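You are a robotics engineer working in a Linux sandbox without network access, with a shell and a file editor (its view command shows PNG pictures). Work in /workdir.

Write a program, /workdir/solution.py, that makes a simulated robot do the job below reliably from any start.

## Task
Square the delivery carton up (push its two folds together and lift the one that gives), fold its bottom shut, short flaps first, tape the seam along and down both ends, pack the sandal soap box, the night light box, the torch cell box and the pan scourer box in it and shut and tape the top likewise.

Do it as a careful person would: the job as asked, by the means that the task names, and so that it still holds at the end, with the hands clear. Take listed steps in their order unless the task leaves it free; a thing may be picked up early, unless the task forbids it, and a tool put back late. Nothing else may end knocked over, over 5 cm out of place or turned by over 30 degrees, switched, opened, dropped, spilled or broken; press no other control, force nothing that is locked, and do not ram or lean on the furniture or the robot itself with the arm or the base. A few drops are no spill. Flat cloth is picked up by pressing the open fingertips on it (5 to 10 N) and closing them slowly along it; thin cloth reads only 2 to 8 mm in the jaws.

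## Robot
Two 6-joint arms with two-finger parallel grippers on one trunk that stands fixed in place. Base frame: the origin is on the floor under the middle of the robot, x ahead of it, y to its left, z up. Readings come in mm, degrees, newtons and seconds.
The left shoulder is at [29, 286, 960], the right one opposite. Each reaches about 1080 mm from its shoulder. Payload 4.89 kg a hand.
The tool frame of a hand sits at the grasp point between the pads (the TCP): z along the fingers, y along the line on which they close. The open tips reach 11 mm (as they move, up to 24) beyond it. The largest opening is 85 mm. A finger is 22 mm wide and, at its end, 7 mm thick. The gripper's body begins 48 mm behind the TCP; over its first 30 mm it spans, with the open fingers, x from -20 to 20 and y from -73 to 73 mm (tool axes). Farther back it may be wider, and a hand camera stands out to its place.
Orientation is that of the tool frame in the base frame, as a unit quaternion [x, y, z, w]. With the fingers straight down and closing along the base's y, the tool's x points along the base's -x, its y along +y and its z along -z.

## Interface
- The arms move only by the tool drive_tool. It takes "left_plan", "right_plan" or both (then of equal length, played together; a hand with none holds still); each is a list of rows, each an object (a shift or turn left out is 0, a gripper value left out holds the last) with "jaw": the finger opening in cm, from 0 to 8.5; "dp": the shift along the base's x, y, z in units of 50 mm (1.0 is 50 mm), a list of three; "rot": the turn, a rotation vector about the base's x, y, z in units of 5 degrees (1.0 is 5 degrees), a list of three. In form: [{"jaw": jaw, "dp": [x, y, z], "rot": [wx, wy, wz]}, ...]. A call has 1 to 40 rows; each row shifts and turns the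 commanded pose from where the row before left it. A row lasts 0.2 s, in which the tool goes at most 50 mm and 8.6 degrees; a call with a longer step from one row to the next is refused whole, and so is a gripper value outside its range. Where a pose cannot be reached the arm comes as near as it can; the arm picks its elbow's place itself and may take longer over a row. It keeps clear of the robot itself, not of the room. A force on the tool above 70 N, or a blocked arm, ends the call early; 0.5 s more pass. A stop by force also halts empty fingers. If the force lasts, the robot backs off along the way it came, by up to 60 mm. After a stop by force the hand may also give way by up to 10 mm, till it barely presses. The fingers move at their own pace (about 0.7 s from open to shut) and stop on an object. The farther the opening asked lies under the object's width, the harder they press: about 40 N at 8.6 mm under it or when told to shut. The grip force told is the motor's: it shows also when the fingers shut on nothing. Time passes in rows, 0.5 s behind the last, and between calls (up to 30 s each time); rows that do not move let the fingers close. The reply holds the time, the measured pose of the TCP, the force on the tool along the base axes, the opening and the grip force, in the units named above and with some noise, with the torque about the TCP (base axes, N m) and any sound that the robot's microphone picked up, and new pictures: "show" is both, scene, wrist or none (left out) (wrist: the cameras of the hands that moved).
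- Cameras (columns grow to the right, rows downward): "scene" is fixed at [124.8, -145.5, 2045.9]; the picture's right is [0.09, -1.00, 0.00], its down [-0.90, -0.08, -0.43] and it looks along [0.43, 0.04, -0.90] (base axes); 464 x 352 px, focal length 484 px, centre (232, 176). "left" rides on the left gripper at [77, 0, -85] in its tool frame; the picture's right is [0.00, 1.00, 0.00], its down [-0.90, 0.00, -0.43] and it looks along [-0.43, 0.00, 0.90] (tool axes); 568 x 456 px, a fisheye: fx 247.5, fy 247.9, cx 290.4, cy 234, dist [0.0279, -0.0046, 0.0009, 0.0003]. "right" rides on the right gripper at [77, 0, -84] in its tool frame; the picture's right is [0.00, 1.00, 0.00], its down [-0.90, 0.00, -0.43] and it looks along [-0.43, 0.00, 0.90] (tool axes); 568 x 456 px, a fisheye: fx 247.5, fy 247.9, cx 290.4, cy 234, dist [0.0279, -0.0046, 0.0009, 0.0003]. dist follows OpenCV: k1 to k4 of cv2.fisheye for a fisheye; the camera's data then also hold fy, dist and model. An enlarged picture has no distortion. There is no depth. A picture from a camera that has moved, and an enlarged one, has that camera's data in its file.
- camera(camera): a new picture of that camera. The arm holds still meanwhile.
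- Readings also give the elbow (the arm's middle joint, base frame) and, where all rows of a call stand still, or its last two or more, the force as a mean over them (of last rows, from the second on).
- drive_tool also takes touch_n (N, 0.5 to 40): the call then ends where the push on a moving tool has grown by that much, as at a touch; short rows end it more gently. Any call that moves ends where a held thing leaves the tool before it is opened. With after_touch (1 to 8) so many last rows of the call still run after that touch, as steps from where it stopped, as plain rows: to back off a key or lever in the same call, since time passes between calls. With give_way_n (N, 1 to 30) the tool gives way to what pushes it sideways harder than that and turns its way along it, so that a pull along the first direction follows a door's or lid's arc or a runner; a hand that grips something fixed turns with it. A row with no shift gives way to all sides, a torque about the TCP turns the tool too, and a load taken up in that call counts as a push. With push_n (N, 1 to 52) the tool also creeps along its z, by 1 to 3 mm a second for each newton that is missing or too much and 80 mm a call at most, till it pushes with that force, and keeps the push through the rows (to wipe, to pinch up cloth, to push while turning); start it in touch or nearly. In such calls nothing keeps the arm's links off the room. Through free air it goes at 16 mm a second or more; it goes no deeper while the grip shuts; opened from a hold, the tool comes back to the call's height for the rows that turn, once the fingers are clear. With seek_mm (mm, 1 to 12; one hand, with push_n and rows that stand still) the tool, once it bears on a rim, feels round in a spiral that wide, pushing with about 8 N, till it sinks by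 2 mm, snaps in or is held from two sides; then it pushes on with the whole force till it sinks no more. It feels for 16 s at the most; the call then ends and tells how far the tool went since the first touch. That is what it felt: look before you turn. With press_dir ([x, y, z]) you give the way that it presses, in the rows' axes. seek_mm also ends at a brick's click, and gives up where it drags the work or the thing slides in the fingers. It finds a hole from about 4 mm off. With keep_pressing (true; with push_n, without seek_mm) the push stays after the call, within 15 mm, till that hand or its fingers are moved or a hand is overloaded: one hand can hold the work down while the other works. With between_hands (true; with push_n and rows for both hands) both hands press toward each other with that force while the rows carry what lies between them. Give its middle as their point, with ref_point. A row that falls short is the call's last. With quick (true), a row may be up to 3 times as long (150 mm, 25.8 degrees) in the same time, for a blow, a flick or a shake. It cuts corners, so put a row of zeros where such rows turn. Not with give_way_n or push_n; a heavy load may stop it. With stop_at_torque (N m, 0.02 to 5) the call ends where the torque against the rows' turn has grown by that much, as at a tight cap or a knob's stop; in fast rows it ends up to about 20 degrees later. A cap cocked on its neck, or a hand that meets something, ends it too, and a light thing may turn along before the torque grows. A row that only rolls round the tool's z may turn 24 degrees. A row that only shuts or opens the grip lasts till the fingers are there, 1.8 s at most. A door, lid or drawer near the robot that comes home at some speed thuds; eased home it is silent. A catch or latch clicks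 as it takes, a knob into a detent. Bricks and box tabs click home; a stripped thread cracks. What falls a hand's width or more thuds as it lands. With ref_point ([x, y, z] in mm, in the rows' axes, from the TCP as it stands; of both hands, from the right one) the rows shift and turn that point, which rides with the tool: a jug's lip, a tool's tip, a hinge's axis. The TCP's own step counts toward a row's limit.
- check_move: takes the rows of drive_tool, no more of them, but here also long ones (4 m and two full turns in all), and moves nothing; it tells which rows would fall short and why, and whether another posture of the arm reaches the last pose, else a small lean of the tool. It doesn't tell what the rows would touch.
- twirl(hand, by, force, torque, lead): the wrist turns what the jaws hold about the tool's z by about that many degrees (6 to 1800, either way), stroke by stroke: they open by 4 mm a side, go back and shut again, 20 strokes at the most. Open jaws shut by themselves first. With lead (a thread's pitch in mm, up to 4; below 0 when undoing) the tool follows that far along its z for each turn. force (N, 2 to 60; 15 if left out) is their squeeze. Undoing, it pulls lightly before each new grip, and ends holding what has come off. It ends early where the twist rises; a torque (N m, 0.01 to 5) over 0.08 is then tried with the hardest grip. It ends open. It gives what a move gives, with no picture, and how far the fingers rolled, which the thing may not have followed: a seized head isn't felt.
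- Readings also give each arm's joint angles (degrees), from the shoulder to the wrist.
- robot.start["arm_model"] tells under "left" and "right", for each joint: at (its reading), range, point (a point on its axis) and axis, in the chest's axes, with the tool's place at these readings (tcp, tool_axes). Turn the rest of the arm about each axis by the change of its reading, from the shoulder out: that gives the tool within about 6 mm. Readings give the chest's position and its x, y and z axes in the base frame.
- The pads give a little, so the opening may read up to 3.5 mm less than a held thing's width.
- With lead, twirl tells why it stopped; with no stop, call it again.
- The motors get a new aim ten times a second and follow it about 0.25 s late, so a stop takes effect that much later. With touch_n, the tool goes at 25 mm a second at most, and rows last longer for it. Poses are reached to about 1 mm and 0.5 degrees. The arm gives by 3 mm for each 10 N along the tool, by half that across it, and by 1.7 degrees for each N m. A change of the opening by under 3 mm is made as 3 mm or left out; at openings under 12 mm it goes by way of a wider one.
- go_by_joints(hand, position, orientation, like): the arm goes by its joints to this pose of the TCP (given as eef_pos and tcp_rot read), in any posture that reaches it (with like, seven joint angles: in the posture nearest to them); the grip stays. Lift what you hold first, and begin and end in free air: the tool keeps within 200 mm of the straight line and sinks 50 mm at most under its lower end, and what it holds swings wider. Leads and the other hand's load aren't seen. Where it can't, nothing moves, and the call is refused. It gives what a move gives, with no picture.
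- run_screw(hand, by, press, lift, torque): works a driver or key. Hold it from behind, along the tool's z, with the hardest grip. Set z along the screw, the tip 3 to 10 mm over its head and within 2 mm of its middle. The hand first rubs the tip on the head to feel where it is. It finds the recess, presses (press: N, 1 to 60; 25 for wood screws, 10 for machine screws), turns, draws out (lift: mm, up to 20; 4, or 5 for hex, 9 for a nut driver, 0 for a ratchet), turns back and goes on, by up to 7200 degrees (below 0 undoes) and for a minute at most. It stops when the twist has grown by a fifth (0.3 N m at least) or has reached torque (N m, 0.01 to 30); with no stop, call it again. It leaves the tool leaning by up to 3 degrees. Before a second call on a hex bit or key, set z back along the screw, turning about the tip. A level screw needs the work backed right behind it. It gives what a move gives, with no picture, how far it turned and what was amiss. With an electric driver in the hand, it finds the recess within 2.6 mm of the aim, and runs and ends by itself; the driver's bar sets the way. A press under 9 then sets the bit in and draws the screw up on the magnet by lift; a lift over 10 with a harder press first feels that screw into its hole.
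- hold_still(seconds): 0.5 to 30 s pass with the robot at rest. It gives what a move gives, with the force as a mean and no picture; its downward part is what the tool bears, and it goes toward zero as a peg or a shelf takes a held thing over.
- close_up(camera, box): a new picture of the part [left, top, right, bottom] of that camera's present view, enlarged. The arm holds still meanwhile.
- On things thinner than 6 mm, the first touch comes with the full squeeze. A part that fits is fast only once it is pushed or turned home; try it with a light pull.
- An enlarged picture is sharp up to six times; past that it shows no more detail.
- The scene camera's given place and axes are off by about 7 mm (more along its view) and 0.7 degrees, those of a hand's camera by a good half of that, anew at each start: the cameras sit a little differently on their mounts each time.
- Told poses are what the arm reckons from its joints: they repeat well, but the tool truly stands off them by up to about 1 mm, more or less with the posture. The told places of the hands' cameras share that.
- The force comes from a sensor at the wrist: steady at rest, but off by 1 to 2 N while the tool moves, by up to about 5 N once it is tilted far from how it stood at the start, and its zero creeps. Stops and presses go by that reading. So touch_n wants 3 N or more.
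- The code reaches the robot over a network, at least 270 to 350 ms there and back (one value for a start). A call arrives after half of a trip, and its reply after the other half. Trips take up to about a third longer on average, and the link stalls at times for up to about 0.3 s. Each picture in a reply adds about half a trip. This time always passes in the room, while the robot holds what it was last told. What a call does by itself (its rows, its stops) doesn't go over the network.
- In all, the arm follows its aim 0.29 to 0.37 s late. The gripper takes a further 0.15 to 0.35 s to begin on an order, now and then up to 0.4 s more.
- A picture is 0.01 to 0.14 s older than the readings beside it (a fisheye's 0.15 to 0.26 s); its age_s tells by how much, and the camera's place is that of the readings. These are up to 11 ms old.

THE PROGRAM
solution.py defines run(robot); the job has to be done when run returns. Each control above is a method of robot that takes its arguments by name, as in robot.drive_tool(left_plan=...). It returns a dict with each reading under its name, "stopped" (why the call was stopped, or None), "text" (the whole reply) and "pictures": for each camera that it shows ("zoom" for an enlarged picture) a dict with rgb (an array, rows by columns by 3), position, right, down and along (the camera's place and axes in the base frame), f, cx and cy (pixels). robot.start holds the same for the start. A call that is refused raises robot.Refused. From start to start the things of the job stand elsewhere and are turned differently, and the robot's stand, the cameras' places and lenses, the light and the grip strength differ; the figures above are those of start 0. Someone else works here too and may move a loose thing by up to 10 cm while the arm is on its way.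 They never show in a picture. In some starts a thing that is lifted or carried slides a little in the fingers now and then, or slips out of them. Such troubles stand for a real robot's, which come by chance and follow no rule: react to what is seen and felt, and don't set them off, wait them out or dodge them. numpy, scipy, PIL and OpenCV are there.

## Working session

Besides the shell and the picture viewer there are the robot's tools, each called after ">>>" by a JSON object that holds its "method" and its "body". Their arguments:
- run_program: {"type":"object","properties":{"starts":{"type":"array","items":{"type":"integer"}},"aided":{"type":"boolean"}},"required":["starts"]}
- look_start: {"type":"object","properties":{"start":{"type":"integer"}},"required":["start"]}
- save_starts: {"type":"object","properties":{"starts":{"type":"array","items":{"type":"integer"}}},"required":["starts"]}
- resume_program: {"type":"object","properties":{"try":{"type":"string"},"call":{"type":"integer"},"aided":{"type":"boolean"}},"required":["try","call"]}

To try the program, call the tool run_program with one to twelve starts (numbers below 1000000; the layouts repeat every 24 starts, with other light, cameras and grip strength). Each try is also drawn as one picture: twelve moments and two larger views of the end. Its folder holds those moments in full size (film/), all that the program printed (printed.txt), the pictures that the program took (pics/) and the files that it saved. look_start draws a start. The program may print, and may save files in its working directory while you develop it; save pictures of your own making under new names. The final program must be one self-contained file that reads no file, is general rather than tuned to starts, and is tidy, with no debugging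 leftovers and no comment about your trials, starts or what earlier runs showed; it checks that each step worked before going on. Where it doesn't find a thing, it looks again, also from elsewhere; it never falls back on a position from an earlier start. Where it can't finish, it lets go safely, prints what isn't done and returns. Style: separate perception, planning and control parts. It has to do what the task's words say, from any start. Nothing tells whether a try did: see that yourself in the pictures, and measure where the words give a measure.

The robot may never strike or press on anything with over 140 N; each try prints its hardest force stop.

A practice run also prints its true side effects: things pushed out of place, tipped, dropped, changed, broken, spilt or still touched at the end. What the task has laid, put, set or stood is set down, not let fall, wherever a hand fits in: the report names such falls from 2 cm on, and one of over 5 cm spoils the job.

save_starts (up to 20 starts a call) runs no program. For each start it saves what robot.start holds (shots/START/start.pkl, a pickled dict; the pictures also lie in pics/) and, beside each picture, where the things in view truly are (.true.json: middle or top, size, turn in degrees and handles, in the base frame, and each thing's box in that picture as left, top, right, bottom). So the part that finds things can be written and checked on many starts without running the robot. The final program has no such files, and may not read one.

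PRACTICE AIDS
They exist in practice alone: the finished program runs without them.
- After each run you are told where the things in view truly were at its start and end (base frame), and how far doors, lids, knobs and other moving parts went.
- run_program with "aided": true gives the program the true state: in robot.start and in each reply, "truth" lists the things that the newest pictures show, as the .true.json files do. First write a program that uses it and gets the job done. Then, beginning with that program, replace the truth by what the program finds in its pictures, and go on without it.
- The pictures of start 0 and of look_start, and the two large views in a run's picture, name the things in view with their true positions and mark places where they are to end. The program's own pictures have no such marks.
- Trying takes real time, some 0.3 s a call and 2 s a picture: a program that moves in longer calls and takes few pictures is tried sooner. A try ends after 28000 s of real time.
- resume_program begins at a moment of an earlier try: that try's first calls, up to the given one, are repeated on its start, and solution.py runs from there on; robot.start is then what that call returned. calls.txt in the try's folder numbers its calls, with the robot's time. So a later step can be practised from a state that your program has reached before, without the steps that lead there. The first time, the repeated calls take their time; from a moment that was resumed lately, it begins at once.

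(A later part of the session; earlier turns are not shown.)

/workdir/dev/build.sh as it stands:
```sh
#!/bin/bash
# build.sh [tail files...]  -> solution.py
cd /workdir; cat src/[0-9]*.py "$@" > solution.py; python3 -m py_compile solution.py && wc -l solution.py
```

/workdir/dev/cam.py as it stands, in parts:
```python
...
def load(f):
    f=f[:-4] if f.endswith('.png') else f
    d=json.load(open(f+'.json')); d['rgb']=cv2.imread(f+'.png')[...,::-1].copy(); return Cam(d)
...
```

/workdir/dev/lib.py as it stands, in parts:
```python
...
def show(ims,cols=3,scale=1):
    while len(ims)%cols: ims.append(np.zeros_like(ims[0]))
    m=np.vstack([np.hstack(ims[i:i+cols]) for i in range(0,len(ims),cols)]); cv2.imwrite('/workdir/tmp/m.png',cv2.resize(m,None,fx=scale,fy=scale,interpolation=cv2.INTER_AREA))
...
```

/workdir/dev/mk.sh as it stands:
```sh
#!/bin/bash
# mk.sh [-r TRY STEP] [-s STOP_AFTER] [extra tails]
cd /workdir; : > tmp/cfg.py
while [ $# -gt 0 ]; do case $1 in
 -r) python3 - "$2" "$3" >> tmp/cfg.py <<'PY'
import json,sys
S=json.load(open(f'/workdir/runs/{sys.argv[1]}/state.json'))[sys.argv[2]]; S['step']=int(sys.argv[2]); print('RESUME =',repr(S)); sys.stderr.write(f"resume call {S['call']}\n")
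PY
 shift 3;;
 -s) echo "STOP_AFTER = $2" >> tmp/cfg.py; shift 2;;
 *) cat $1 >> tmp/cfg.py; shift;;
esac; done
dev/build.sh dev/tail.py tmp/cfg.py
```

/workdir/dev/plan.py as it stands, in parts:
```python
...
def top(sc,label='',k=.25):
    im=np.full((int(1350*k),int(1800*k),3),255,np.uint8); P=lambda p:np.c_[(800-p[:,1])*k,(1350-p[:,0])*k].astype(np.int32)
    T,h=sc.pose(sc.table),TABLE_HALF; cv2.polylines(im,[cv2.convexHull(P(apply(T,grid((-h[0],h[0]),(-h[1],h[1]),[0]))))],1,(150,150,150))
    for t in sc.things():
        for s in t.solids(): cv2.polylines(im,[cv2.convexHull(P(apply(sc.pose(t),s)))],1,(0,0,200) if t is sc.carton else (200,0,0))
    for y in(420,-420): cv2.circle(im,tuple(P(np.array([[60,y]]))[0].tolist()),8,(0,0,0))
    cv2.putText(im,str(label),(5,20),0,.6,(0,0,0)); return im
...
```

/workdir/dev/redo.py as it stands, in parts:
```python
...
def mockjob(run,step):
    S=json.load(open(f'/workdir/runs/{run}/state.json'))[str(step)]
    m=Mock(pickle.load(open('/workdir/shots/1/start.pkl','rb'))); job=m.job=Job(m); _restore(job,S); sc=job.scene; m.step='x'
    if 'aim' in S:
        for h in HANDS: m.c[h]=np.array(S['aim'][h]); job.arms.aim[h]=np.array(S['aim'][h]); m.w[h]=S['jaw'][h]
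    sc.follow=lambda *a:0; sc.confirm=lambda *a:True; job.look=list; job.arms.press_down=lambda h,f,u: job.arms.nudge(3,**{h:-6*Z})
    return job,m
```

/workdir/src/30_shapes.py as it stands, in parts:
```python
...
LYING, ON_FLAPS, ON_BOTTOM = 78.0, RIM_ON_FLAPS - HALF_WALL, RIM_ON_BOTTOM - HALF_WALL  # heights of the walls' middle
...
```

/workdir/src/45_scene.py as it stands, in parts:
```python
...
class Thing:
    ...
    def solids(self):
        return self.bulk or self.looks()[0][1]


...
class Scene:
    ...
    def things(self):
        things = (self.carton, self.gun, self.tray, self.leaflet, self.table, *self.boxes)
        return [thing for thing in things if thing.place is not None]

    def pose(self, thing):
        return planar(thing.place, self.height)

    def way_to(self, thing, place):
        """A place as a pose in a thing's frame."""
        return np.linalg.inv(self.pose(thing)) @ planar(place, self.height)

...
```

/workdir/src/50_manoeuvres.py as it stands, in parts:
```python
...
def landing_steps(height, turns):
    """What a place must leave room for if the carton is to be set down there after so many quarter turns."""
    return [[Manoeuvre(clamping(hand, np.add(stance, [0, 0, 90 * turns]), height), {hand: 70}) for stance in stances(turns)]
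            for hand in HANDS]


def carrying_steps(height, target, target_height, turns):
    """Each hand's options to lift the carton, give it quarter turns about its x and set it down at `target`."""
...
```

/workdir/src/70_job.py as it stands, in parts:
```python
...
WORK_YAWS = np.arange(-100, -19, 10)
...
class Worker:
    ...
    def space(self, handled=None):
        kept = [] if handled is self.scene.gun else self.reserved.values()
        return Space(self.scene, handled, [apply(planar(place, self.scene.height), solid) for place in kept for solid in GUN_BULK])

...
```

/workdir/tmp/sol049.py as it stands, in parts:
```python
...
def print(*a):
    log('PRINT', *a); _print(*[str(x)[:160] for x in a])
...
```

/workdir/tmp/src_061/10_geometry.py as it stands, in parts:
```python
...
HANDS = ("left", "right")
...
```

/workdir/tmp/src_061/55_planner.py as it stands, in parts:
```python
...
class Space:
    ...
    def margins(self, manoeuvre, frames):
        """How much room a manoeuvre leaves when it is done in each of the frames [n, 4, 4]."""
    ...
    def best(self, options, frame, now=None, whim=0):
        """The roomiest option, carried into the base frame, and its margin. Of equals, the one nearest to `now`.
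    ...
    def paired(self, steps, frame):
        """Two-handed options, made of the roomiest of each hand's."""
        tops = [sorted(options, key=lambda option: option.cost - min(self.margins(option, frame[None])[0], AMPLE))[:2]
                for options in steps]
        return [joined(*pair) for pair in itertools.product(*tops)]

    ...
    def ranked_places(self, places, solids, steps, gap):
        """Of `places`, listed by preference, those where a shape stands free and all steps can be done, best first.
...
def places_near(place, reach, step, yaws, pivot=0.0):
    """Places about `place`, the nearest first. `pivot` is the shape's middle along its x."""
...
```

```bash
cd /workdir && cat src/55_planner*
```

```text
# ======================================================================================
# Planning: clearances, the choice of manoeuvres and places, and routes through free air
# ======================================================================================
AMPLE, SCANT = 25.0, 8.0
DETOURS = np.array([(0, 0, 70), (0, 0, 160), (-130, 0, 50)])
LOADED_DETOURS = grid((0, 70, 140), [0], (-40, 20, 80))
Roadmap = namedtuple("Roadmap", "ends moves lengths remaining")
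REST = {"left": pose_of([430, 330, 1180], -X, -Z), "right": pose_of([430, -560, 1180], -X, -Z)}


class Obstacles:
    """Convex solids as their faces' planes."""

    def __init__(self, solids):
        faces = [np.unique(ConvexHull(solid).equations.round(3), axis=0) for solid in solids]
        most = max(map(len, faces), default=1)
        no_face = np.array([[0, 0, 0, -999]] * most)
        padded = [np.vstack([f, no_face[len(f):]]) for f in faces + [-no_face[:1]]]
        self.planes = np.array(padded, np.float32)

    def _beyond(self, centres):
        beyond = centres.astype(np.float32) @ self.planes[..., :3].reshape(-1, 3).T + self.planes[..., 3].ravel()
        return beyond.reshape(*centres.shape[:-1], *self.planes.shape[:2])

    def gaps(self, centres, radii=0.0):
        """The gaps of balls [..., n, 3] to the solids; on the safe side by their edges."""
        return self._beyond(centres).max(-1).min(-1) - radii

    def true_gaps(self, centres, radii):
        """The same without that reserve, where all solids are blocks."""
        return np.linalg.norm(np.maximum(self._beyond(centres), 0), axis=-1).min(-1) - radii

    def gap(self, centres, radii=0.0):
        return self.gaps(centres, radii).min(-1)


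class Space:
    """The room as it is believed to be. `handled` may be touched by the hands; `absent` is not there."""

    def __init__(self, scene, handled=None, reserved=(), absent=()):
        def solids(things):
            return [apply(scene.pose(thing), solid) for thing in things for solid in thing.solids()]

        def rooted(solid):
            return np.vstack([solid, solid[solid[:, 2] < scene.height + 1] - 2 * ROOT * Z])

        present = [thing for thing in scene.things() if thing not in absent]
        self.scene, self.idle = scene, {hand: arm_body(hand, REST[hand], 85) for hand in HANDS}
        self.handled = Obstacles(solids([thing for thing in present if thing is handled]))
        self.others = Obstacles(map(rooted, solids([thing for thing in present if thing is not handled]) + list(reserved)))

    def gaps(self, body, touching=False):
        """The gaps of an arm's balls to the things and the table, which the fingers may be `touching`."""
        radii = body.radii + np.pad(LINK_BULGES, (0, len(body.radii) - len(LINK_BULGES)))
        gaps = body.centres[..., 2] - radii - self.scene.height
        if touching:
            gaps[..., FINGERS.start:] = np.inf
        gaps[..., ARM] = np.minimum(gaps[..., ARM], self.handled.true_gaps(body.centres[..., ARM, :], radii[ARM]))
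        return np.minimum(gaps, self.others.gaps(body.centres, radii))

    def margin(self, body, touching=False, snug=0):
        gaps = self.gaps(body, touching)
        gaps[..., FINGERS] += snug
        return np.minimum(body.room, gaps.min(-1))

    def margins(self, manoeuvre, frames):
        """How much room a manoeuvre leaves when it is done in each of the frames [n, 4, 4]."""
        keys = {hand: [] for hand in manoeuvre.jaws}
        for phase, share in itertools.product(manoeuvre.phases.values(), (0, 0.35, 0.7, 1)):
            if share == 1 or max(map(len, phase.values())) > (3 if share else 1):
                for hand, poses in keys.items():
                    poses.append(phase[hand][round(share * (len(phase[hand]) - 1))] if hand in phase else poses[-1])
        bodies = [arm_body(hand, frames[:, None] @ np.array(poses), manoeuvre.jaws[hand], manoeuvre.loads.get(hand))
                  for hand, poses in keys.items()]
        margins = [self.margin(body, True, manoeuvre.snug).min(-1) for body in bodies]
        margins += [180 - abs(np.diff(body.joints, axis=-2)).max((-1, -2), initial=0) for body in bodies]
        idle = [self.idle[hand] for hand in HANDS if hand not in keys]
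        margins.append(arms_gap(*bodies, *idle, manoeuvre.slack).min(-1))
        if manoeuvre.swept is not None:
            margins.append(self.others.gap(apply(frames, manoeuvre.swept)) + 10)
        for hand, poses in manoeuvre.phases.get("carry", {}).items():
            way, half_size = manoeuvre.borne
            margins.append(links_gap(hand, frames[:, None] @ poses, frames[:, None] @ way, half_size).min(-1))
        return np.minimum.reduce(margins)

    def best(self, options, frame, now=None, whim=0):
        """The roomiest option, carried into the base frame, and its margin. Of equals, the one nearest to `now`.

        Options that leave up to `whim` less room get a chance too.
        """
        def effort(option):
            hover = option.phases["hover"]
            return sum(abs(inverse_kinematics(hand, frame @ hover[hand][0])[0] - inverse_kinematics(hand, now[hand])[0]).max()
                       for hand in hover) if now else 0

        margins = [self.margins(option, frame[None])[0] for option in options]
        merits = [min(margin, AMPLE) + min(margin, SCANT) - option.cost - 0.03 * effort(option) - k * min(0.15, 5 / len(options))
                  for k, (margin, option) in enumerate(zip(margins, options))]
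        k = np.argmax(merits + np.random.default_rng(whim).uniform(0, whim, len(options)))
        phases = {name: {hand: frame @ poses for hand, poses in phase.items()} for name, phase in options[k].phases.items()}
        return options[k]._replace(phases=phases), margins[k]

    def paired(self, steps, frame):
        """Two-handed options, made of the roomiest of each hand's."""
        tops = [sorted(options, key=lambda option: option.cost - min(self.margins(option, frame[None])[0], AMPLE))[:2]
                for options in steps]
        return [joined(*pair) for pair in itertools.product(*tops)]

    def room_for(self, steps, frame):
        margins = [[self.margins(option, frame[None])[0] for option in options] for options in steps]
        return min((max(of_step, default=-math.inf) for of_step in margins), default=math.inf)

    def ranked_places(self, places, solids, steps, gap):
        """Of `places`, listed by preference, those where a shape stands free and all steps can be done, best first.

        A step is a list of options. Yields places with their margins.
        """
        outline_points = np.vstack([np.vstack(solids)] + [(solid + np.roll(solid, k, 0)) / 2 for solid in solids for k in (1, 2, 4)])
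        frames = planar(places, self.scene.height)
        footing = AMPLE + np.minimum(self.scene.room_on_table(apply(frames, np.vstack(solids))).min(-1) - 5, 0) / 2.5
        places, frames, footing = (values[footing > 0] for values in (places, frames, footing))
        later = []
        for first in range(0, len(places), 150):
            chunk = slice(first, first + 150)
            margins = np.minimum(self.others.gap(apply(frames[chunk], outline_points)) - gap + AMPLE / 2, footing[chunk])
            for options in steps:
                reached = np.full(len(margins), -999.0)
                for option in options:
                    wanting = (margins > 0) & (reached < margins)
                    if wanting.any():
                        reached[wanting] = np.maximum(reached[wanting], self.margins(option, frames[chunk][wanting]))
                margins = np.minimum(margins, reached)
            yield from ((place, margin) for place, margin in zip(places[chunk], margins) if margin >= AMPLE)
            later += [(place, margin) for place, margin in zip(places[chunk], margins) if 0 < margin < AMPLE]
        yield from sorted(later, key=lambda entry: -entry[1])

    def route(self, starts, goals, jaws, loads, still):
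        """Both hands' poses along a way, by the joints, from `starts` to `goals` that keeps clear of everything.

        The hands named in `still` make no detours. Loads are kept low and well within the table's edges.
        """
        random = np.random.default_rng(0)
        for scattered, gap in ((0, 25 if loads else 15), (5, 15), (12, 15), (12, 9), (12, 4)):
            detours = np.vstack([DETOURS, random.normal([-50, 0, 60], 110, (scattered, 3))])
            way = common_way(*(self._roadmap(hand, starts[hand], goals[hand], jaws[hand], loads.get(hand),
                                             None if hand in still else detours, gap) for hand in HANDS), gap)
            if way:
                return way
        raise Failed("there is no clear way for the arms")

    def _peril(self, points):
        """Roughly, the chance that what falls from these points tumbles off the table."""
        tumble = 0.7 * np.maximum(points[..., 2] - self.scene.height, 1)
        return 1 / (1 + (np.maximum(self.scene.room_on_table(points), 0) / tumble) ** 3)

    def _roadmap(self, hand, start, goal, jaw, load, detours, gap):
        """An arm's clear moves between stations; the first two stations are its start and its goal."""
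        ends = arm_body(hand, np.array([start, goal]), jaw, load)
        stations = ends.joints
        if detours is not None:
            poses = [REST[hand][None], shift(detours) @ start, shift(detours) @ goal]
            if load is not None:
                poses += [shift(LOADED_DETOURS) @ blend(start, goal, t) for t in (0.15, 0.5, 0.85)]
            others = arm_body(hand, np.vstack(poses), jaw, load)
            stations = np.vstack([stations, others.joints[self.margin(others) > 0]])
        first, second = np.triu_indices(len(stations))
        t = np.linspace(0, 1, 25)[:, None]
        poses = forward_kinematics(hand, (1 - t) * stations[first, None] + t * stations[second, None])[0]
        body = arm_body(hand, poses, jaw, load)
        wanted = wanted_gaps(gap, body.centres, ends.centres, self.margin(ends))
        clear = ((self.gaps(body) >= wanted).all(-1) & (body.room >= wanted.max(-1))).all(-1)
        steps = np.linalg.norm(np.diff(body.centres, axis=1), axis=-1).max(-1)
        if load is not None:
            steps *= 1 + 10 * self._peril(body.centres[:, 1:, -len(load):].mean(-2))
        travels = steps.sum(-1)
        moves, lengths = {}, np.full((len(stations),) * 2, np.inf)
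        for k in np.flatnonzero(clear):
            for key, order in (((first[k], second[k]), 1), ((second[k], first[k]), -1)):
                moves[key], lengths[key] = (poses[k, ::order], body._replace(centres=body.centres[k, ::order])), travels[k]
        remaining = lengths[:, 1]
        for _ in stations:
            remaining = (lengths + remaining).min(-1)
        return Roadmap(ends, moves, lengths, remaining)


def wanted_gaps(gap, centres, end_centres, end_gaps):
    """The gaps that balls [..., n, 3] should keep along a way. Near its two ends they may be as small as the least there."""
    away = np.linalg.norm(centres[..., None, :, :] - end_centres, axis=-1)
    return np.minimum(gap, (end_gaps[:, None] - 4 + 0.08 * away).min(-2))


def common_way(left, right, gap):
    """The shortest way through both arms' roadmaps on which they keep clear of each other, or None."""
    end_centres, end_gaps = np.hstack([left.ends.centres, right.ends.centres]), arms_gap(left.ends, right.ends)
    queue, reached = [(0, 0, ((0, 0), (0, 0)))], set()
    for _ in range(6000):
        if not queue:
            break
        _, cost, way = heapq.heappop(queue)
        (i, j), (k, m) = way[-2:]
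        if (k, m) in reached:
            continue
        a, b = left.moves[i, k][1], right.moves[j, m][1]
        if (arms_gap(a, b) < wanted_gaps(gap, np.hstack([a.centres, b.centres]), end_centres, end_gaps).max(-1)).any():
            continue
        if (k, m) == (1, 1):
            return {hand: np.vstack([roadmap.moves[key][0] for key in zip(stations[1:], stations[2:])])
                    for hand, roadmap, stations in zip(HANDS, (left, right), zip(*way))}
        reached.add((k, m))
        costs = cost + 40 + left.lengths[k][:, None] + right.lengths[m]
        totals = costs + left.remaining[:, None] + right.remaining
        for station in map(tuple, np.argwhere(np.isfinite(totals)).tolist()):
            if station not in reached:
                heapq.heappush(queue, (totals[station], costs[station], way + (station,)))
    return None


def overhead_way(starts, goals):
    """The direct way by the joints, for hands that are high above everything."""
    t = np.linspace(0, 1, 49)[:, None]
    return {hand: forward_kinematics(hand, (1 - t) * inverse_kinematics(hand, starts[hand])[0]
                                     + t * inverse_kinematics(hand, goals[hand])[0])[0] for hand in HANDS}


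def places_near(place, reach, step, yaws, pivot=0.0):
    """Places about `place`, the nearest first. `pivot` is the shape's middle along its x."""
    steps = np.arange(-reach, reach + 1, step)
    offsets = grid(steps, steps, np.asarray(yaws) - place[2])
    offsets = offsets[np.argsort(np.linalg.norm(offsets * [1, 1, 2], axis=1), kind="stable")]
    return place + offsets + pivot * (heading(place[2]) - heading(place[2] + offsets[:, 2]))
```

```bash
cd /workdir && sed -n 298,475p src/70_job.py
```

```text
            arms.move({hand: poses[::-1] for hand, poses in plan.phases["lift"].items()}, 10)
            raise Failed("the fingers do not hold the lifted fold down")
        arms.move(plan.phases["let go"], 15)
        arms.move(plan.phases["bend"], 7)
        arms.wait(20)
        arms.move(plan.phases["leave"], 12)
        corner = np.linalg.inv(self.scene.pose(carton)) @ plan.phases["lift"]["left"][-1] @ [-11, 0, tip_length(60), 1]
        carton.place = carton.place + (corner[0] + 117) * heading(carton.place[2])
        self.inspect(carton)
        if not 85 < carton.form[0] < 99:
            raise Failed("the carton does not stay square")

    # ---- turning the carton ----
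    def bring(self, steps, later=()):
        """Move the carton, if need be, to where these steps can be done, and if possible the later ones too."""
        carton = self.scene.carton
        room = self.space(carton).room_for(steps, self.scene.pose(carton))
        if room < self.wanted_room:
            with contextlib.suppress(NoPlace):
                self.carry(0, self.middle, carton.solids(), [[*later, *steps], steps][not later:], room + 5)
                self.inspect(carton)

    def turn_carton(self, turns, middle, solids, wishes):
        """Give the carton a quarter turn that leaves its walls' middle at the height `middle`, unless that is done."""
        if self.middle == middle:
            return
        with contextlib.suppress(NoPlace):  # a fallen gun that cannot be reached yet may be once the carton is turned
            self.fetch_gun()
        try:
            self.carry(turns, middle, solids, wishes)
        except NoPlace:
            self.bring(carrying_steps(self.middle, np.eye(4), middle, turns))
            self.carry(turns, middle, solids, wishes)

    def carry(self, turns, middle, solids, wishes, least=3, aside=0):
        """Clamp the carton between the hands, turn it and set it down at the best place for what follows.

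        Of equally good places, that is the nearest to where it stands, shifted by `aside`.
        """
        arms, scene, carton = self.arms, self.scene, self.scene.carton

        def options(target):
            return self.space(carton).paired(carrying_steps(self.middle, target, middle, turns), scene.pose(carton))

        places = places_near(carton.place + aside, 250, 25, WORK_YAWS)
        wishes = [steps + landing_steps(middle, turns) for steps in wishes]
        place = self.find_place(carton, places, solids, wishes, 25, options, least)
        plan = self.approach(carton, lambda: options(scene.way_to(carton, place)))

        def squeeze():
            return (arms.force("right") - arms.force("left") - unloaded) @ unit(difference(*arms.aim.values())[0]) / 2

        if arms.move({hand: poses[:1] for hand, poses in plan.phases["near"].items()}, touch=12, settle=2):
            raise Failed("a hand met something beside the carton")
        unloaded = arms.force("right") - arms.force("left")
        arms.move(plan.phases["near"], 6)
        arms.move(plan.phases["squeeze"], 2, settle=2)
        if squeeze() < 8:
            arms.move({hand: poses[::-1] for hand, poses in plan.phases["near"].items()}, 8)
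            raise Failed("the hands have no hold on the carton")
        for half in (slice(7), slice(7, None)):
            arms.move({hand: poses[half] for hand, poses in plan.phases["carry"].items()}, 14)
            if squeeze() < 4:
                raise Failed("the carton has slipped from the hands")
            carton.place, carton.views, self.middle = place, [], middle  # past halfway, it would land like that if it fell
        arms.move(plan.phases["lower"], 8)
        arms.move(plan.phases["release"], 5)
        arms.move(plan.phases["leave"])

    def stand_up(self):
        folding, taping = folding_steps(RIM_ON_FLAPS), taping_steps(RIM_ON_FLAPS)
        self.turn_carton(1, ON_FLAPS, standing_shape(RIM_ON_FLAPS, 0, 0, 0, 0), [taping + folding, folding, []])
        self.expect_flaps(0, 0)

    def lay_down(self):
        self.turn_carton(-1, LYING, lying_shape(1), [carrying_steps(LYING, np.eye(4), ON_BOTTOM, -1), []])
        self.scene.carton.become([("card", lying_shape(1))])
        self.inspect(self.scene.carton)

    def set_upright(self):
        if self.gun_home is not None:
            self.reserved["home"] = self.gun_home
        packing = [splaying_options(RIM_ON_BOTTOM)] + self.packing_steps(self.scene.boxes) + folding_steps(RIM_ON_BOTTOM)
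        self.turn_carton(-1, ON_BOTTOM, standing_shape(RIM_ON_BOTTOM, 0, 0, -25, -25), [taping_steps(RIM_ON_BOTTOM) + packing, packing, []])
        self.bend = 0
        self.expect_flaps(0, 0)

    # ---- the flaps ----
    def assume_flaps(self, short, long):
        self.scene.carton.become([("card", functools.partial(standing_shape, self.rim))], [short, short, long, long], [4, 4, 8, 8])

    def expect_flaps(self, short, long):
        """Look at the standing carton, whose flaps should be near these angles. Returns the long flaps' angles."""
        self.assume_flaps(short, long)
        self.inspect(self.scene.carton)
        return self.scene.carton.form[2:]

    def splay_flaps(self):
        self.bring([splaying_options(self.rim)], self.packing_steps(self.scene.boxes))
        plan = self.approach(self.scene.carton, lambda: splaying_options(self.rim))
        if self.arms.move(plan.phases["ready"], 15, touch=12) or self.arms.move(plan.phases["bend"], 6, touch=20):
            raise Failed("the long flaps do not give")
        self.arms.wait(4)
        self.arms.move(plan.phases["leave"], 20)
        if self.expect_flaps(0, -24).max() > -12:
            raise Failed("the long flaps have sprung back")

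    def shut_flaps(self):
        arms, carton = self.arms, self.scene.carton
        self.bring(folding_steps(self.rim), taping_steps(self.rim))
        long = carton.form[2:].mean()
        plan = self.approach(carton, lambda: short_folding_options(self.rim, min(153 + 3 * self.bend, 160)))
        self.bend += 1
        if arms.move(plan.phases["ready"], 15, touch=12) or arms.move(plan.phases["fold"], 8, touch=25):
            raise Failed("the short flaps do not give")
        arms.move(plan.phases["bend"], 5, touch=16)
        arms.wait(min(12 * self.bend, 30))
        arms.move(plan.phases["leave"], 20)
        self.expect_flaps(90, long)

        plan = self.approach(carton, lambda: long_folding_options(self.rim))
        if arms.move(plan.phases["ready"], 15, touch=12) or arms.move(plan.phases["begin"], 8, touch=18):
            arms.move({hand: poses[::-1] for hand, poses in plan.phases["ready"].items()}, 15)
            raise Failed("the short flaps are in the long ones' way")
        arms.move(plan.phases["fold"], 6, touch=25)
        arms.wait(8)
        arms.move(plan.phases["leave"], 20)
        if self.expect_flaps(90, 53).min() < 35:
            raise Failed("the long flaps have sprung back")

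    # ---- the tape gun ----
    def grip_gun(self, options):
        arms, gun = self.arms, self.scene.gun
        plan = self.approach(gun, options)
        if arms.move(plan.phases["reach"], 12, touch=12):
            raise Failed("the fingers met something by the tape gun")
        arms.set_jaws(right=0)
        if not 15 < arms.width("right") < 26 + 12 * abs(sind(gun.roll)):
            arms.set_jaws(right=50)
            raise Failed("the fingers missed the tape gun's handle")
        self.take("right", gun, np.linalg.inv(self.scene.pose(gun)) @ arms.aim["right"])
        self.reserved.setdefault("rest", gun.place)
        return plan

    def pick_gun(self):
        plan = self.grip_gun(lambda: GUN_PICKING)
        self.arms.move(plan.phases["lift"], 15, settle=2)
        self.check_gun()

    def see_gun(self):
        """See how the gun sits in the fingers now. Returns its grip, or None."""
        self.check_hold("right")
        grip = gun_in_hand(self.look(["right"]), self.arms.measured("right"), self.held["right"].grip)
        if grip is not None:
            self.take("right", self.scene.gun, grip)
        return grip

    def check_gun(self):
        if self.see_gun() is None:
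            raise Failed("the tape gun sits askew in the fingers")
        return self.held["right"].grip

    def put_gun(self):
        """Lay the gun down where it was taken from."""
        arms, gun, place = self.arms, self.scene.gun, self.reserved["rest"]
        frame = planar(place, self.scene.height)
        self.travel(dict(right=shift(110 * Z) @ frame @ self.held["right"].grip))
        self.see_gun()
        down = frame @ self.held["right"].grip
        arms.move(dict(right=moved(down[None], 110 * Z, 25 * Z)), 20, settle=2)
        arms.move(dict(right=moved(down[None], -4 * Z)), 2.5, touch=4)
        gun.place, gun.views = np.array(place), []
        del self.reserved["rest"]
        self.release("right", 50)
        self.fallen = gun if gun.roll else None
        arms.nudge(20, right=90 * Z - 25 * heading(place[2]))

    def fetch_gun(self):
```

```bash
cd /workdir && cat dev/rv.py; cat dev/redo.py; grep -n "def carrying_steps" -B45 -A25 src/50_manoeuvres.py
```

```text
# run views: V=rviews(run); V[call] -> View (call numbers as in log.txt)
import sys; __name__='x'
exec(open('/workdir/dev/redo.py').read())
exec(open('/workdir/dev/plan.py').read().split('\n',2)[2])
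import os
def rviews(run):
    S=json.load(open(f'/workdir/runs/{run}/state.json')); S=S[max(S,key=int)]
    cams={k:Camera() for k in S['cams']}
    for k,(m,h) in S['cams'].items(): cams[k].mount,cams[k].table_hue=np.array(m),np.array(h)
    calls=[int(l.split()[0]) for l in open(f'/workdir/runs/{run}/log.txt') if re.match(r'  \d+ cam ',l)]
    files=[f for f in sorted(glob.glob(f'/workdir/runs/{run}/pics/*.png')) if not os.path.basename(f).startswith('000')]
    files=files[len(files)-len(calls):]
    class L(dict):
        def __missing__(s,c): f=files[calls.index(c)]; s[c]=View(pic(f),cams[f[:-4].split('_')[-1]]); return s[c]
    v=L(); v.calls=calls; return v
def logcalls(run,pat):
    "camera calls that precede log lines matching pat"
    out=[];cur=[];prev=False
    for l in open(f'/workdir/runs/{run}/log.txt'):
        if re.match(r'  \d+ cam ',l): cur=(cur if prev else [])+[int(l.split()[0])]; prev=True
        else:
            prev=False
            if re.search(pat,l): out.append((cur,l))
    return out
def nums(s): return np.array([float(x) for x in re.findall(r'-?\d+\.?\d*',s)])
def gray(a): return cv2.resize(cv2.cvtColor((a*255).astype(np.uint8),cv2.COLOR_GRAY2BGR),None,fx=2,fy=2)
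def toolof(v): return v.told@np.linalg.inv(pose_of([77,0,-84.5],Y,[-0.43,0,0.9]))
# redo.py RUN STEP [LAST]: offline planning from a saved state
import sys; _a=sys.argv; __name__='x'
exec(open('/workdir/dev/dry.py').read())
import json
_t=open('/workdir/dev/tail.py').read(); exec(_t[_t.index('def _table('):_t.index('class Done')])
def mockjob(run,step):
    S=json.load(open(f'/workdir/runs/{run}/state.json'))[str(step)]
    m=Mock(pickle.load(open('/workdir/shots/1/start.pkl','rb'))); job=m.job=Job(m); _restore(job,S); sc=job.scene; m.step='x'
    if 'aim' in S:
        for h in HANDS: m.c[h]=np.array(S['aim'][h]); job.arms.aim[h]=np.array(S['aim'][h]); m.w[h]=S['jaw'][h]
    sc.follow=lambda *a:0; sc.confirm=lambda *a:True; job.look=list; job.arms.press_down=lambda h,f,u: job.arms.nudge(3,**{h:-6*Z})
    return job,m
90-    up, over = np.linspace(max(first, 20), 95, 16), np.linspace(99, 135.5, 10)
91-    phases["lift"] = dict(left=left(up), right=right(up, np.interp(up, [20, 30, 45, 60, 80, 92], [10, 8, 6, 5, 5, 8.5])))
92-    phases["let go"] = dict(left=moved(left(95), [-15, 0, 10], [-60, 0, 170]))
93-    phases["bend"] = dict(right=right(over, np.interp(over, [105, 125, 135], [8.5, 5, 4])))
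94-    phases["leave"] = dict(right=np.vstack([right([128, 120, 112, 104, 95, 85], [3, 2, 1, 1, 1, 0]), moved(right(85, 0), [15, 0, 30], [30, 0, 70])]))
95-    across = np.linspace(-126, 126, 7)
96-    flat, leant = grid(np.linspace(-110, 262 + shove / 2, 9), across, [-ROOT]), grid([-1], across, [1])
97-    swept = np.vstack([flat] + [X * (shove - 114) + leant * [t, 1, t] for t in (20, 50, 80, 108)])
98-    return Manoeuvre(phases, dict(left=60, right=60), swept=swept, cost=shove / 10)
99-
100-
101-def squaring_options(angle):
102-    return [squaring(shove, angle) for shove in (0, 40, 80)]
103-
104-
105-# The hands clamp the carton by its end walls. A stance is the camera's side (1 is outward),
106-# the tool's angle to the seam and its roll off the vertical; each hand chooses its own.
107-CLAMP_ROLLS = {1: (-45, -20, -65), -1: (45, 70, 25), 0: (0, -25, -50, 25, -38)}  # for so many quarter turns
108-
109-
110-def stances(turns, leans=((1, 40), (-1, 40), (-1, 58))):
111-    return [(camera, angle, roll) for camera, angle in leans for roll in CLAMP_ROLLS[turns]]
112-
113-
114-def clamp(hand, stance, gap, height=0.0):
115-    """Fingertips against an end wall, `gap` from the carton's middle."""
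116-    camera, angle, roll = stance
117-    outward, back = SIDES[hand] * X, Z * cosd(roll) + Y * sind(roll)
118-    point = outward * column(gap) + Z * column(height)
119-    return fingertip(point, -outward * cosd(angle) - back * sind(angle), camera * back, 70, 11 * camera)
120-
121-
122-def clamping(hand, stance, height):
123-    """Phases that close in on a carton whose walls' middle is at `height`, or leave it when played backward."""
124-    return {"hover": {hand: clamp(hand, stance, 165, height + 110)},
125-            "near": {hand: clamp(hand, stance, [135, 116], [height + 15, height])},
126-            "squeeze": {hand: clamp(hand, stance, 107.5, height)}}
127-
128-
129-def landing_steps(height, turns):
130-    """What a place must leave room for if the carton is to be set down there after so many quarter turns."""
131-    return [[Manoeuvre(clamping(hand, np.add(stance, [0, 0, 90 * turns]), height), {hand: 70}) for stance in stances(turns)]
132-            for hand in HANDS]
133-
134-
135:def carrying_steps(height, target, target_height, turns):
136-    """Each hand's options to lift the carton, give it quarter turns about its x and set it down at `target`."""
137-    lift = shift(Z * (175 if turns else height + 25))
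138-    frames = np.array([blend(lift, target @ lift, t) @ turn(-90 * turns * t * X) for t in np.linspace(0, 1, 13)])
139-    low, size = min(height, 126), np.array([114, 126, 78] if height == LYING else [114, 78, 126])
140-    swept = apply(frames, np.maximum(grid(*[(-1, -0.5, 0, 0.5, 1)] * 3) * size, [-999, -999, -low])).reshape(-1, 3)
141-
142-    def option(hand, stance, cost):
143-        phases = clamping(hand, stance, height)
144-        phases["carry"] = {hand: frames @ clamp(hand, stance, 107.5)}
145-        down = clamping(hand, np.add(stance, [0, 0, 90 * turns]), target_height - 1)
146-        for name, like in (("lower", "squeeze"), ("release", "near"), ("leave", "hover")):
147-            phases[name] = {hand: target @ down[like][hand][::-1]}
148-        return Manoeuvre(phases, {hand: 70}, swept=swept, borne=(frames, size), cost=cost)
149-
150-    upright = stances(0, [(1, 74)] * (turns == 0))  # for a carton that has been shoved almost out of reach
151-    return [[option(hand, stance, 20 * (stance in upright)) for stance in stances(turns) + upright] for hand in HANDS]
152-
153-
154-def joined(a, b):
155-    """Two hands' manoeuvres as one."""
156-    phases = {name: {**a.phases[name], **b.phases[name]} for name in a.phases}
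157-    return a._replace(phases=phases, jaws={**a.jaws, **b.jaws}, cost=max(a.cost, b.cost))
158-
159-
160-def on_flap(hinge, inward, angles, radius):
```

```bash
cd /workdir && export OMP_NUM_THREADS=1 && dev/mk.sh && cat dev/plan.py | head -60; python -c "
import json
S=json.load(open('runs/066_start85/state.json')); print(list(S)); print(S['3'].keys())
"; ls runs/066_start85; grep -n "place for\|== " runs/061_start109/log.txt | head -20;  grep -n "place for\|== " runs/060_start85/log.txt | head -20
```

```text
2607 solution.py
# plan.py N.. : top views of layouts
exec(open('/workdir/dev/lib.py').read())
def scene_of(i):
    table,places=pickle.load(open(f'/workdir/tmp/layout{i}.pkl','rb')); sc=Scene(); sc.height=740
    sc.table.place=_table(table)
    for x,p in zip([sc.carton,sc.gun,sc.tray,sc.leaflet]+sc.boxes,places): x.place=np.array(p,float)
    return sc
def top(sc,label='',k=.25):
    im=np.full((int(1350*k),int(1800*k),3),255,np.uint8); P=lambda p:np.c_[(800-p[:,1])*k,(1350-p[:,0])*k].astype(np.int32)
    T,h=sc.pose(sc.table),TABLE_HALF; cv2.polylines(im,[cv2.convexHull(P(apply(T,grid((-h[0],h[0]),(-h[1],h[1]),[0]))))],1,(150,150,150))
    for t in sc.things():
        for s in t.solids(): cv2.polylines(im,[cv2.convexHull(P(apply(sc.pose(t),s)))],1,(0,0,200) if t is sc.carton else (200,0,0))
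    for y in(420,-420): cv2.circle(im,tuple(P(np.array([[60,y]]))[0].tolist()),8,(0,0,0))
    cv2.putText(im,str(label),(5,20),0,.6,(0,0,0)); return im
if __name__=='__main__' and sys.argv[0].endswith('plan.py'): show([top(scene_of(int(i)),i) for i in sys.argv[1:]],3)
def why(space,man,frame):
    out={}
    def note(k,v):
        if v<out.get(k,(99,))[0]: out[k]=(round(float(v)),name)
    last={}
    for name,ph in man.phases.items():
        n=max(map(len,ph.values())); B={}
        for h in man.jaws:
            P=ph[h] if h in ph else last[h][None]; last[h]=P[-1]; P=P[np.minimum(np.arange(n),len(P)-1)]
            b=B[h]=arm_body(h,frame@P,man.jaws[h],man.loads.get(h)); r=b.radii+np.pad(LINK_BULGES,(0,len(b.radii)-len(LINK_BULGES)))
            note(h[0]+'room',b.room.min()); note(h[0]+'low',(b.centres[...,2]-r-740)[...,:FINGERS.start].min()); note(h[0]+'own',space.handled.gap(b.centres[...,ARM,:],r[ARM]).min())
            for t in space.scene.things():
                if t is not space.scene.carton: note(h[0]+':'+t.name[:7],Obstacles([apply(space.scene.pose(t),s) for s in t.solids()]).gap(b.centres,r).min())
        if len(B)==2: note('arms',arms_gap(*B.values(),man.slack).min())
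    if man.swept is not None: note('swept',space.others.gap(apply(frame,man.swept))+10)
    return {k:v for k,v in out.items() if v[0]<15}
['0', '1', '2', '3']
dict_keys(['order', 'call', 'height', 'table', 'kind', 'things', 'cams', 'jaw', 'aim', 'reserved', 'home', 'attrs'])
calls.txt
film
film.png
log.txt
pics
printed.txt
solution.py
state.json
texts.txt
1:== 0 find the things (call 0, t 0)
35:== 1 make the tape gun ready (call 16, t 45)
36:== 2 square the carton up (call 16, t 45)
37:    place for carton [ 327.7 -211.2  -80. ]
75:== 3 stand the carton up (call 43, t 146)
76:    place for carton [ 332.6 -169.8  -50. ]
101:    place for carton [ 360.  -170.3  -40. ]
136:== 4 fold the bottom shut (call 79, t 274)
172:== 5 tape the bottom (call 101, t 356)
173:    place for carton [ 473.4 -314.1  -50. ]
282:== 6 lay the carton on its side (call 174, t 579)
283:    place for carton [ 423.3 -269.6  -80. ]
303:    place for carton [ 423.6 -270.6  -90. ]
326:== 7 set the carton on its bottom (call 204, t 696)
327:    place for carton [ 422.8 -246.6  -90. ]
356:== 8 open the top (call 220, t 747)
376:== 9 pack the torch cell box (call 230, t 773)
408:== 10 pack the sandal soap box (call 249, t 838)
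429:== 11 pack the night light box (call 263, t 879)
450:== 12 pack the pan scourer box (call 277, t 920)
1:== 0 find the things (call 0, t 0)
35:== 1 make the tape gun ready (call 16, t 43)
36:== 2 square the carton up (call 16, t 43)
37:    place for carton [ 327.3 -230.9  -80. ]
74:== 3 stand the carton up (call 42, t 143)
75:    place for carton [ 334.  -165.5  -50. ]
99:    place for carton [ 362.8 -166.8  -40. ]
134:== 4 fold the bottom shut (call 78, t 262)
178:== 5 tape the bottom (call 106, t 346)
179:    place for carton [ 475.5 -311.2  -50. ]
293:== 6 lay the carton on its side (call 183, t 578)
294:    place for carton [ 426.1 -265.1  -80. ]
314:    place for carton [ 426.2 -265.6  -90. ]
339:== 7 set the carton on its bottom (call 213, t 696)
340:    place for carton [ 476.  -291.4  -50. ]
358:== 7 set the carton on its bottom (call 221, t 726)
359:    place for carton [ 476.6 -291.2  -50. ]
377:== 7 set the carton on its bottom (call 229, t 748)
378:    place for carton [ 476.8 -291.2  -50. ]
396:== 7 set the carton on its bottom (call 237, t 772)
```

```bash
cd /workdir && export OMP_NUM_THREADS=1 && cat > tmp/a85.py <<'E'
exec(open('/workdir/dev/rv.py').read())
job,m=mockjob('066_start85',3); sc=job.scene; c=sc.carton
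for t in sc.things(): print(t.name, np.round(t.place,1), getattr(t,'form',None))
j2,_=mockjob('061_start109',3)
for t in j2.scene.things(): print(t.name, np.round(t.place,1), getattr(t,'form',None))
show([top(sc,85,.5),top(j2.scene,109,.5)],2)
for J in (job,j2):
    sp=J.space(J.scene.carton); F=J.scene.pose(J.scene.carton)
    for turns in (0,1):
        for hand,opts in zip(HANDS,carrying_steps(LYING,np.eye(4),LYING if not turns else ON_FLAPS,turns)):
            print(turns,hand,[round(float(sp.margins(o,F[None])[0])) for o in opts])
E
python tmp/a85.py
```

```text
carton [ 333.8 -238.2  -76.9] [92.5]
tape gun [ 346.7 -630.8   17.2] []
tray [482.7  84.1 169.1] []
leaflet [ 738.2 -292.8  -90. ] []
table [ 554.2 -324.8   -4. ] []
torch cell box [470.7  43.7  -8.9] []
sandal soap box [500.7 200.7  -7.4] []
night light box [493.7 121.8 166.9] []
pan scourer box [464.  -33.  166.2] []
carton [ 332.6 -219.8  -77.4] [89.]
tape gun [ 346.8 -630.7   17.1] []
tray [483.1  83.6 -10.8] []
leaflet [ 738.2 -292.8  -90. ] []
table [ 554.2 -324.8   -4. ] []
torch cell box [470.9  43.1  -9. ] []
sandal soap box [501.5 199.5  -5.5] []
night light box [494.  120.7 167.2] []
pan scourer box [464.5 -33.5 166.1] []
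0 left [39, 26, -27, 33, 1, 39, 26, -27, 33, 1, 39, 39, 18, 29, 30, 39, 39, 19, 37, 28]
0 right [-20, -31, -36, -8, -34, -20, -31, -36, -8, -34, -11, -30, -47, 8, -35, 6, -38, -160, 26, -77]
1 left [-14, 3, -47, -14, 3, -47, 23, 36, -33]
1 right [-62, -49, -67, -143, -49, -146, -137, -46, -144]
0 left [22, 22, -28, 22, 1, 22, 22, -28, 22, 1, 22, 22, 18, 22, 22, 22, 22, 19, 22, 22]
0 right [-16, -28, -34, -3, -32, -16, -179, -34, -3, -32, -4, -26, -63, 16, -39, 13, -44, -240, 22, -84]
1 left [-14, 3, -47, -14, 3, -47, 23, 36, -34]
1 right [-59, -44, -65, -143, -44, -146, -136, -39, -123]
```

View /workdir/tmp/m.png

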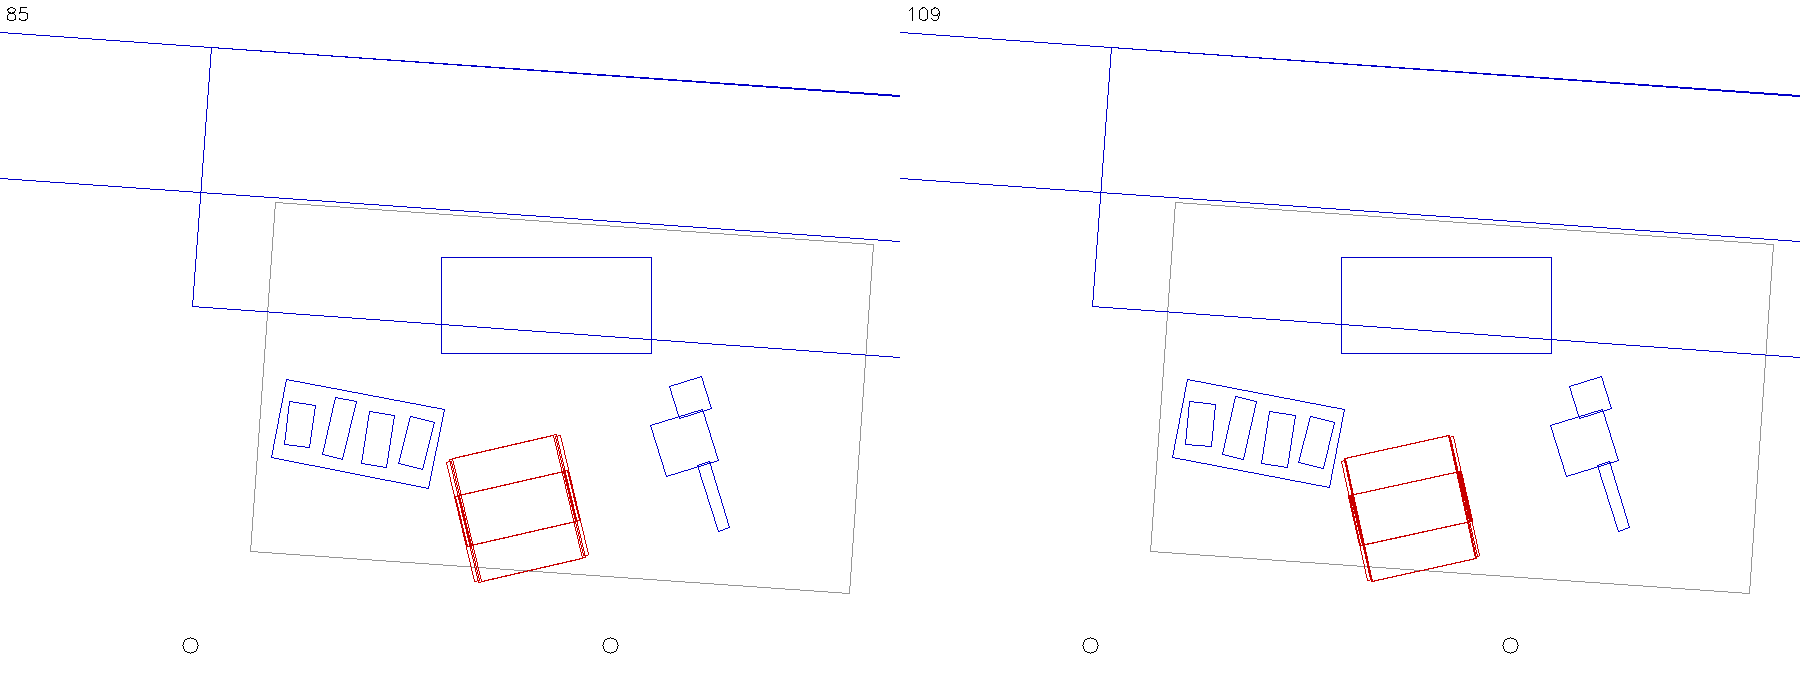

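```bash
cd /workdir && export OMP_NUM_THREADS=1 && cat > tmp/a85.py <<'E'
exec(open('/workdir/dev/rv.py').read())
import time
job,m=mockjob('066_start85',3); sc=job.scene; c=sc.carton
sp=job.space(c); F=sc.pose(c)
steps=carrying_steps(LYING,np.eye(4),ON_FLAPS,1)+landing_steps(LYING,0)
places=places_near(c.place,250,25,WORK_YAWS)
t=time.time()
R=list(sp.ranked_places(places,c.solids(),steps,25)); print(len(R),time.time()-t)
for p,mg in R[:60]:
    tg=sc.way_to(c,p)
    st=carrying_steps(LYING,tg,LYING,0)
    o=sp.paired(st,F); pl,m2=sp.best(o,F)
    print(np.round(p),round(mg),round(m2),[round(max(sp.margins(x,F[None])[0] for x in h)) for h in st])
E
python tmp/a85.py
```

```text
6 8.182872533798218
[ 434. -263.  -50.] 2 8 [29, 26]
[ 334. -188.  -50.] 2 8 [21, 21]
[ 359. -188.  -40.] 2 8 [21, 21]
[ 334. -163.  -50.] 1 8 [19, 19]
[ 409. -263.  -40.] 0 8 [30, 26]
[ 434. -288.  -50.] 0 8 [39, 26]
```

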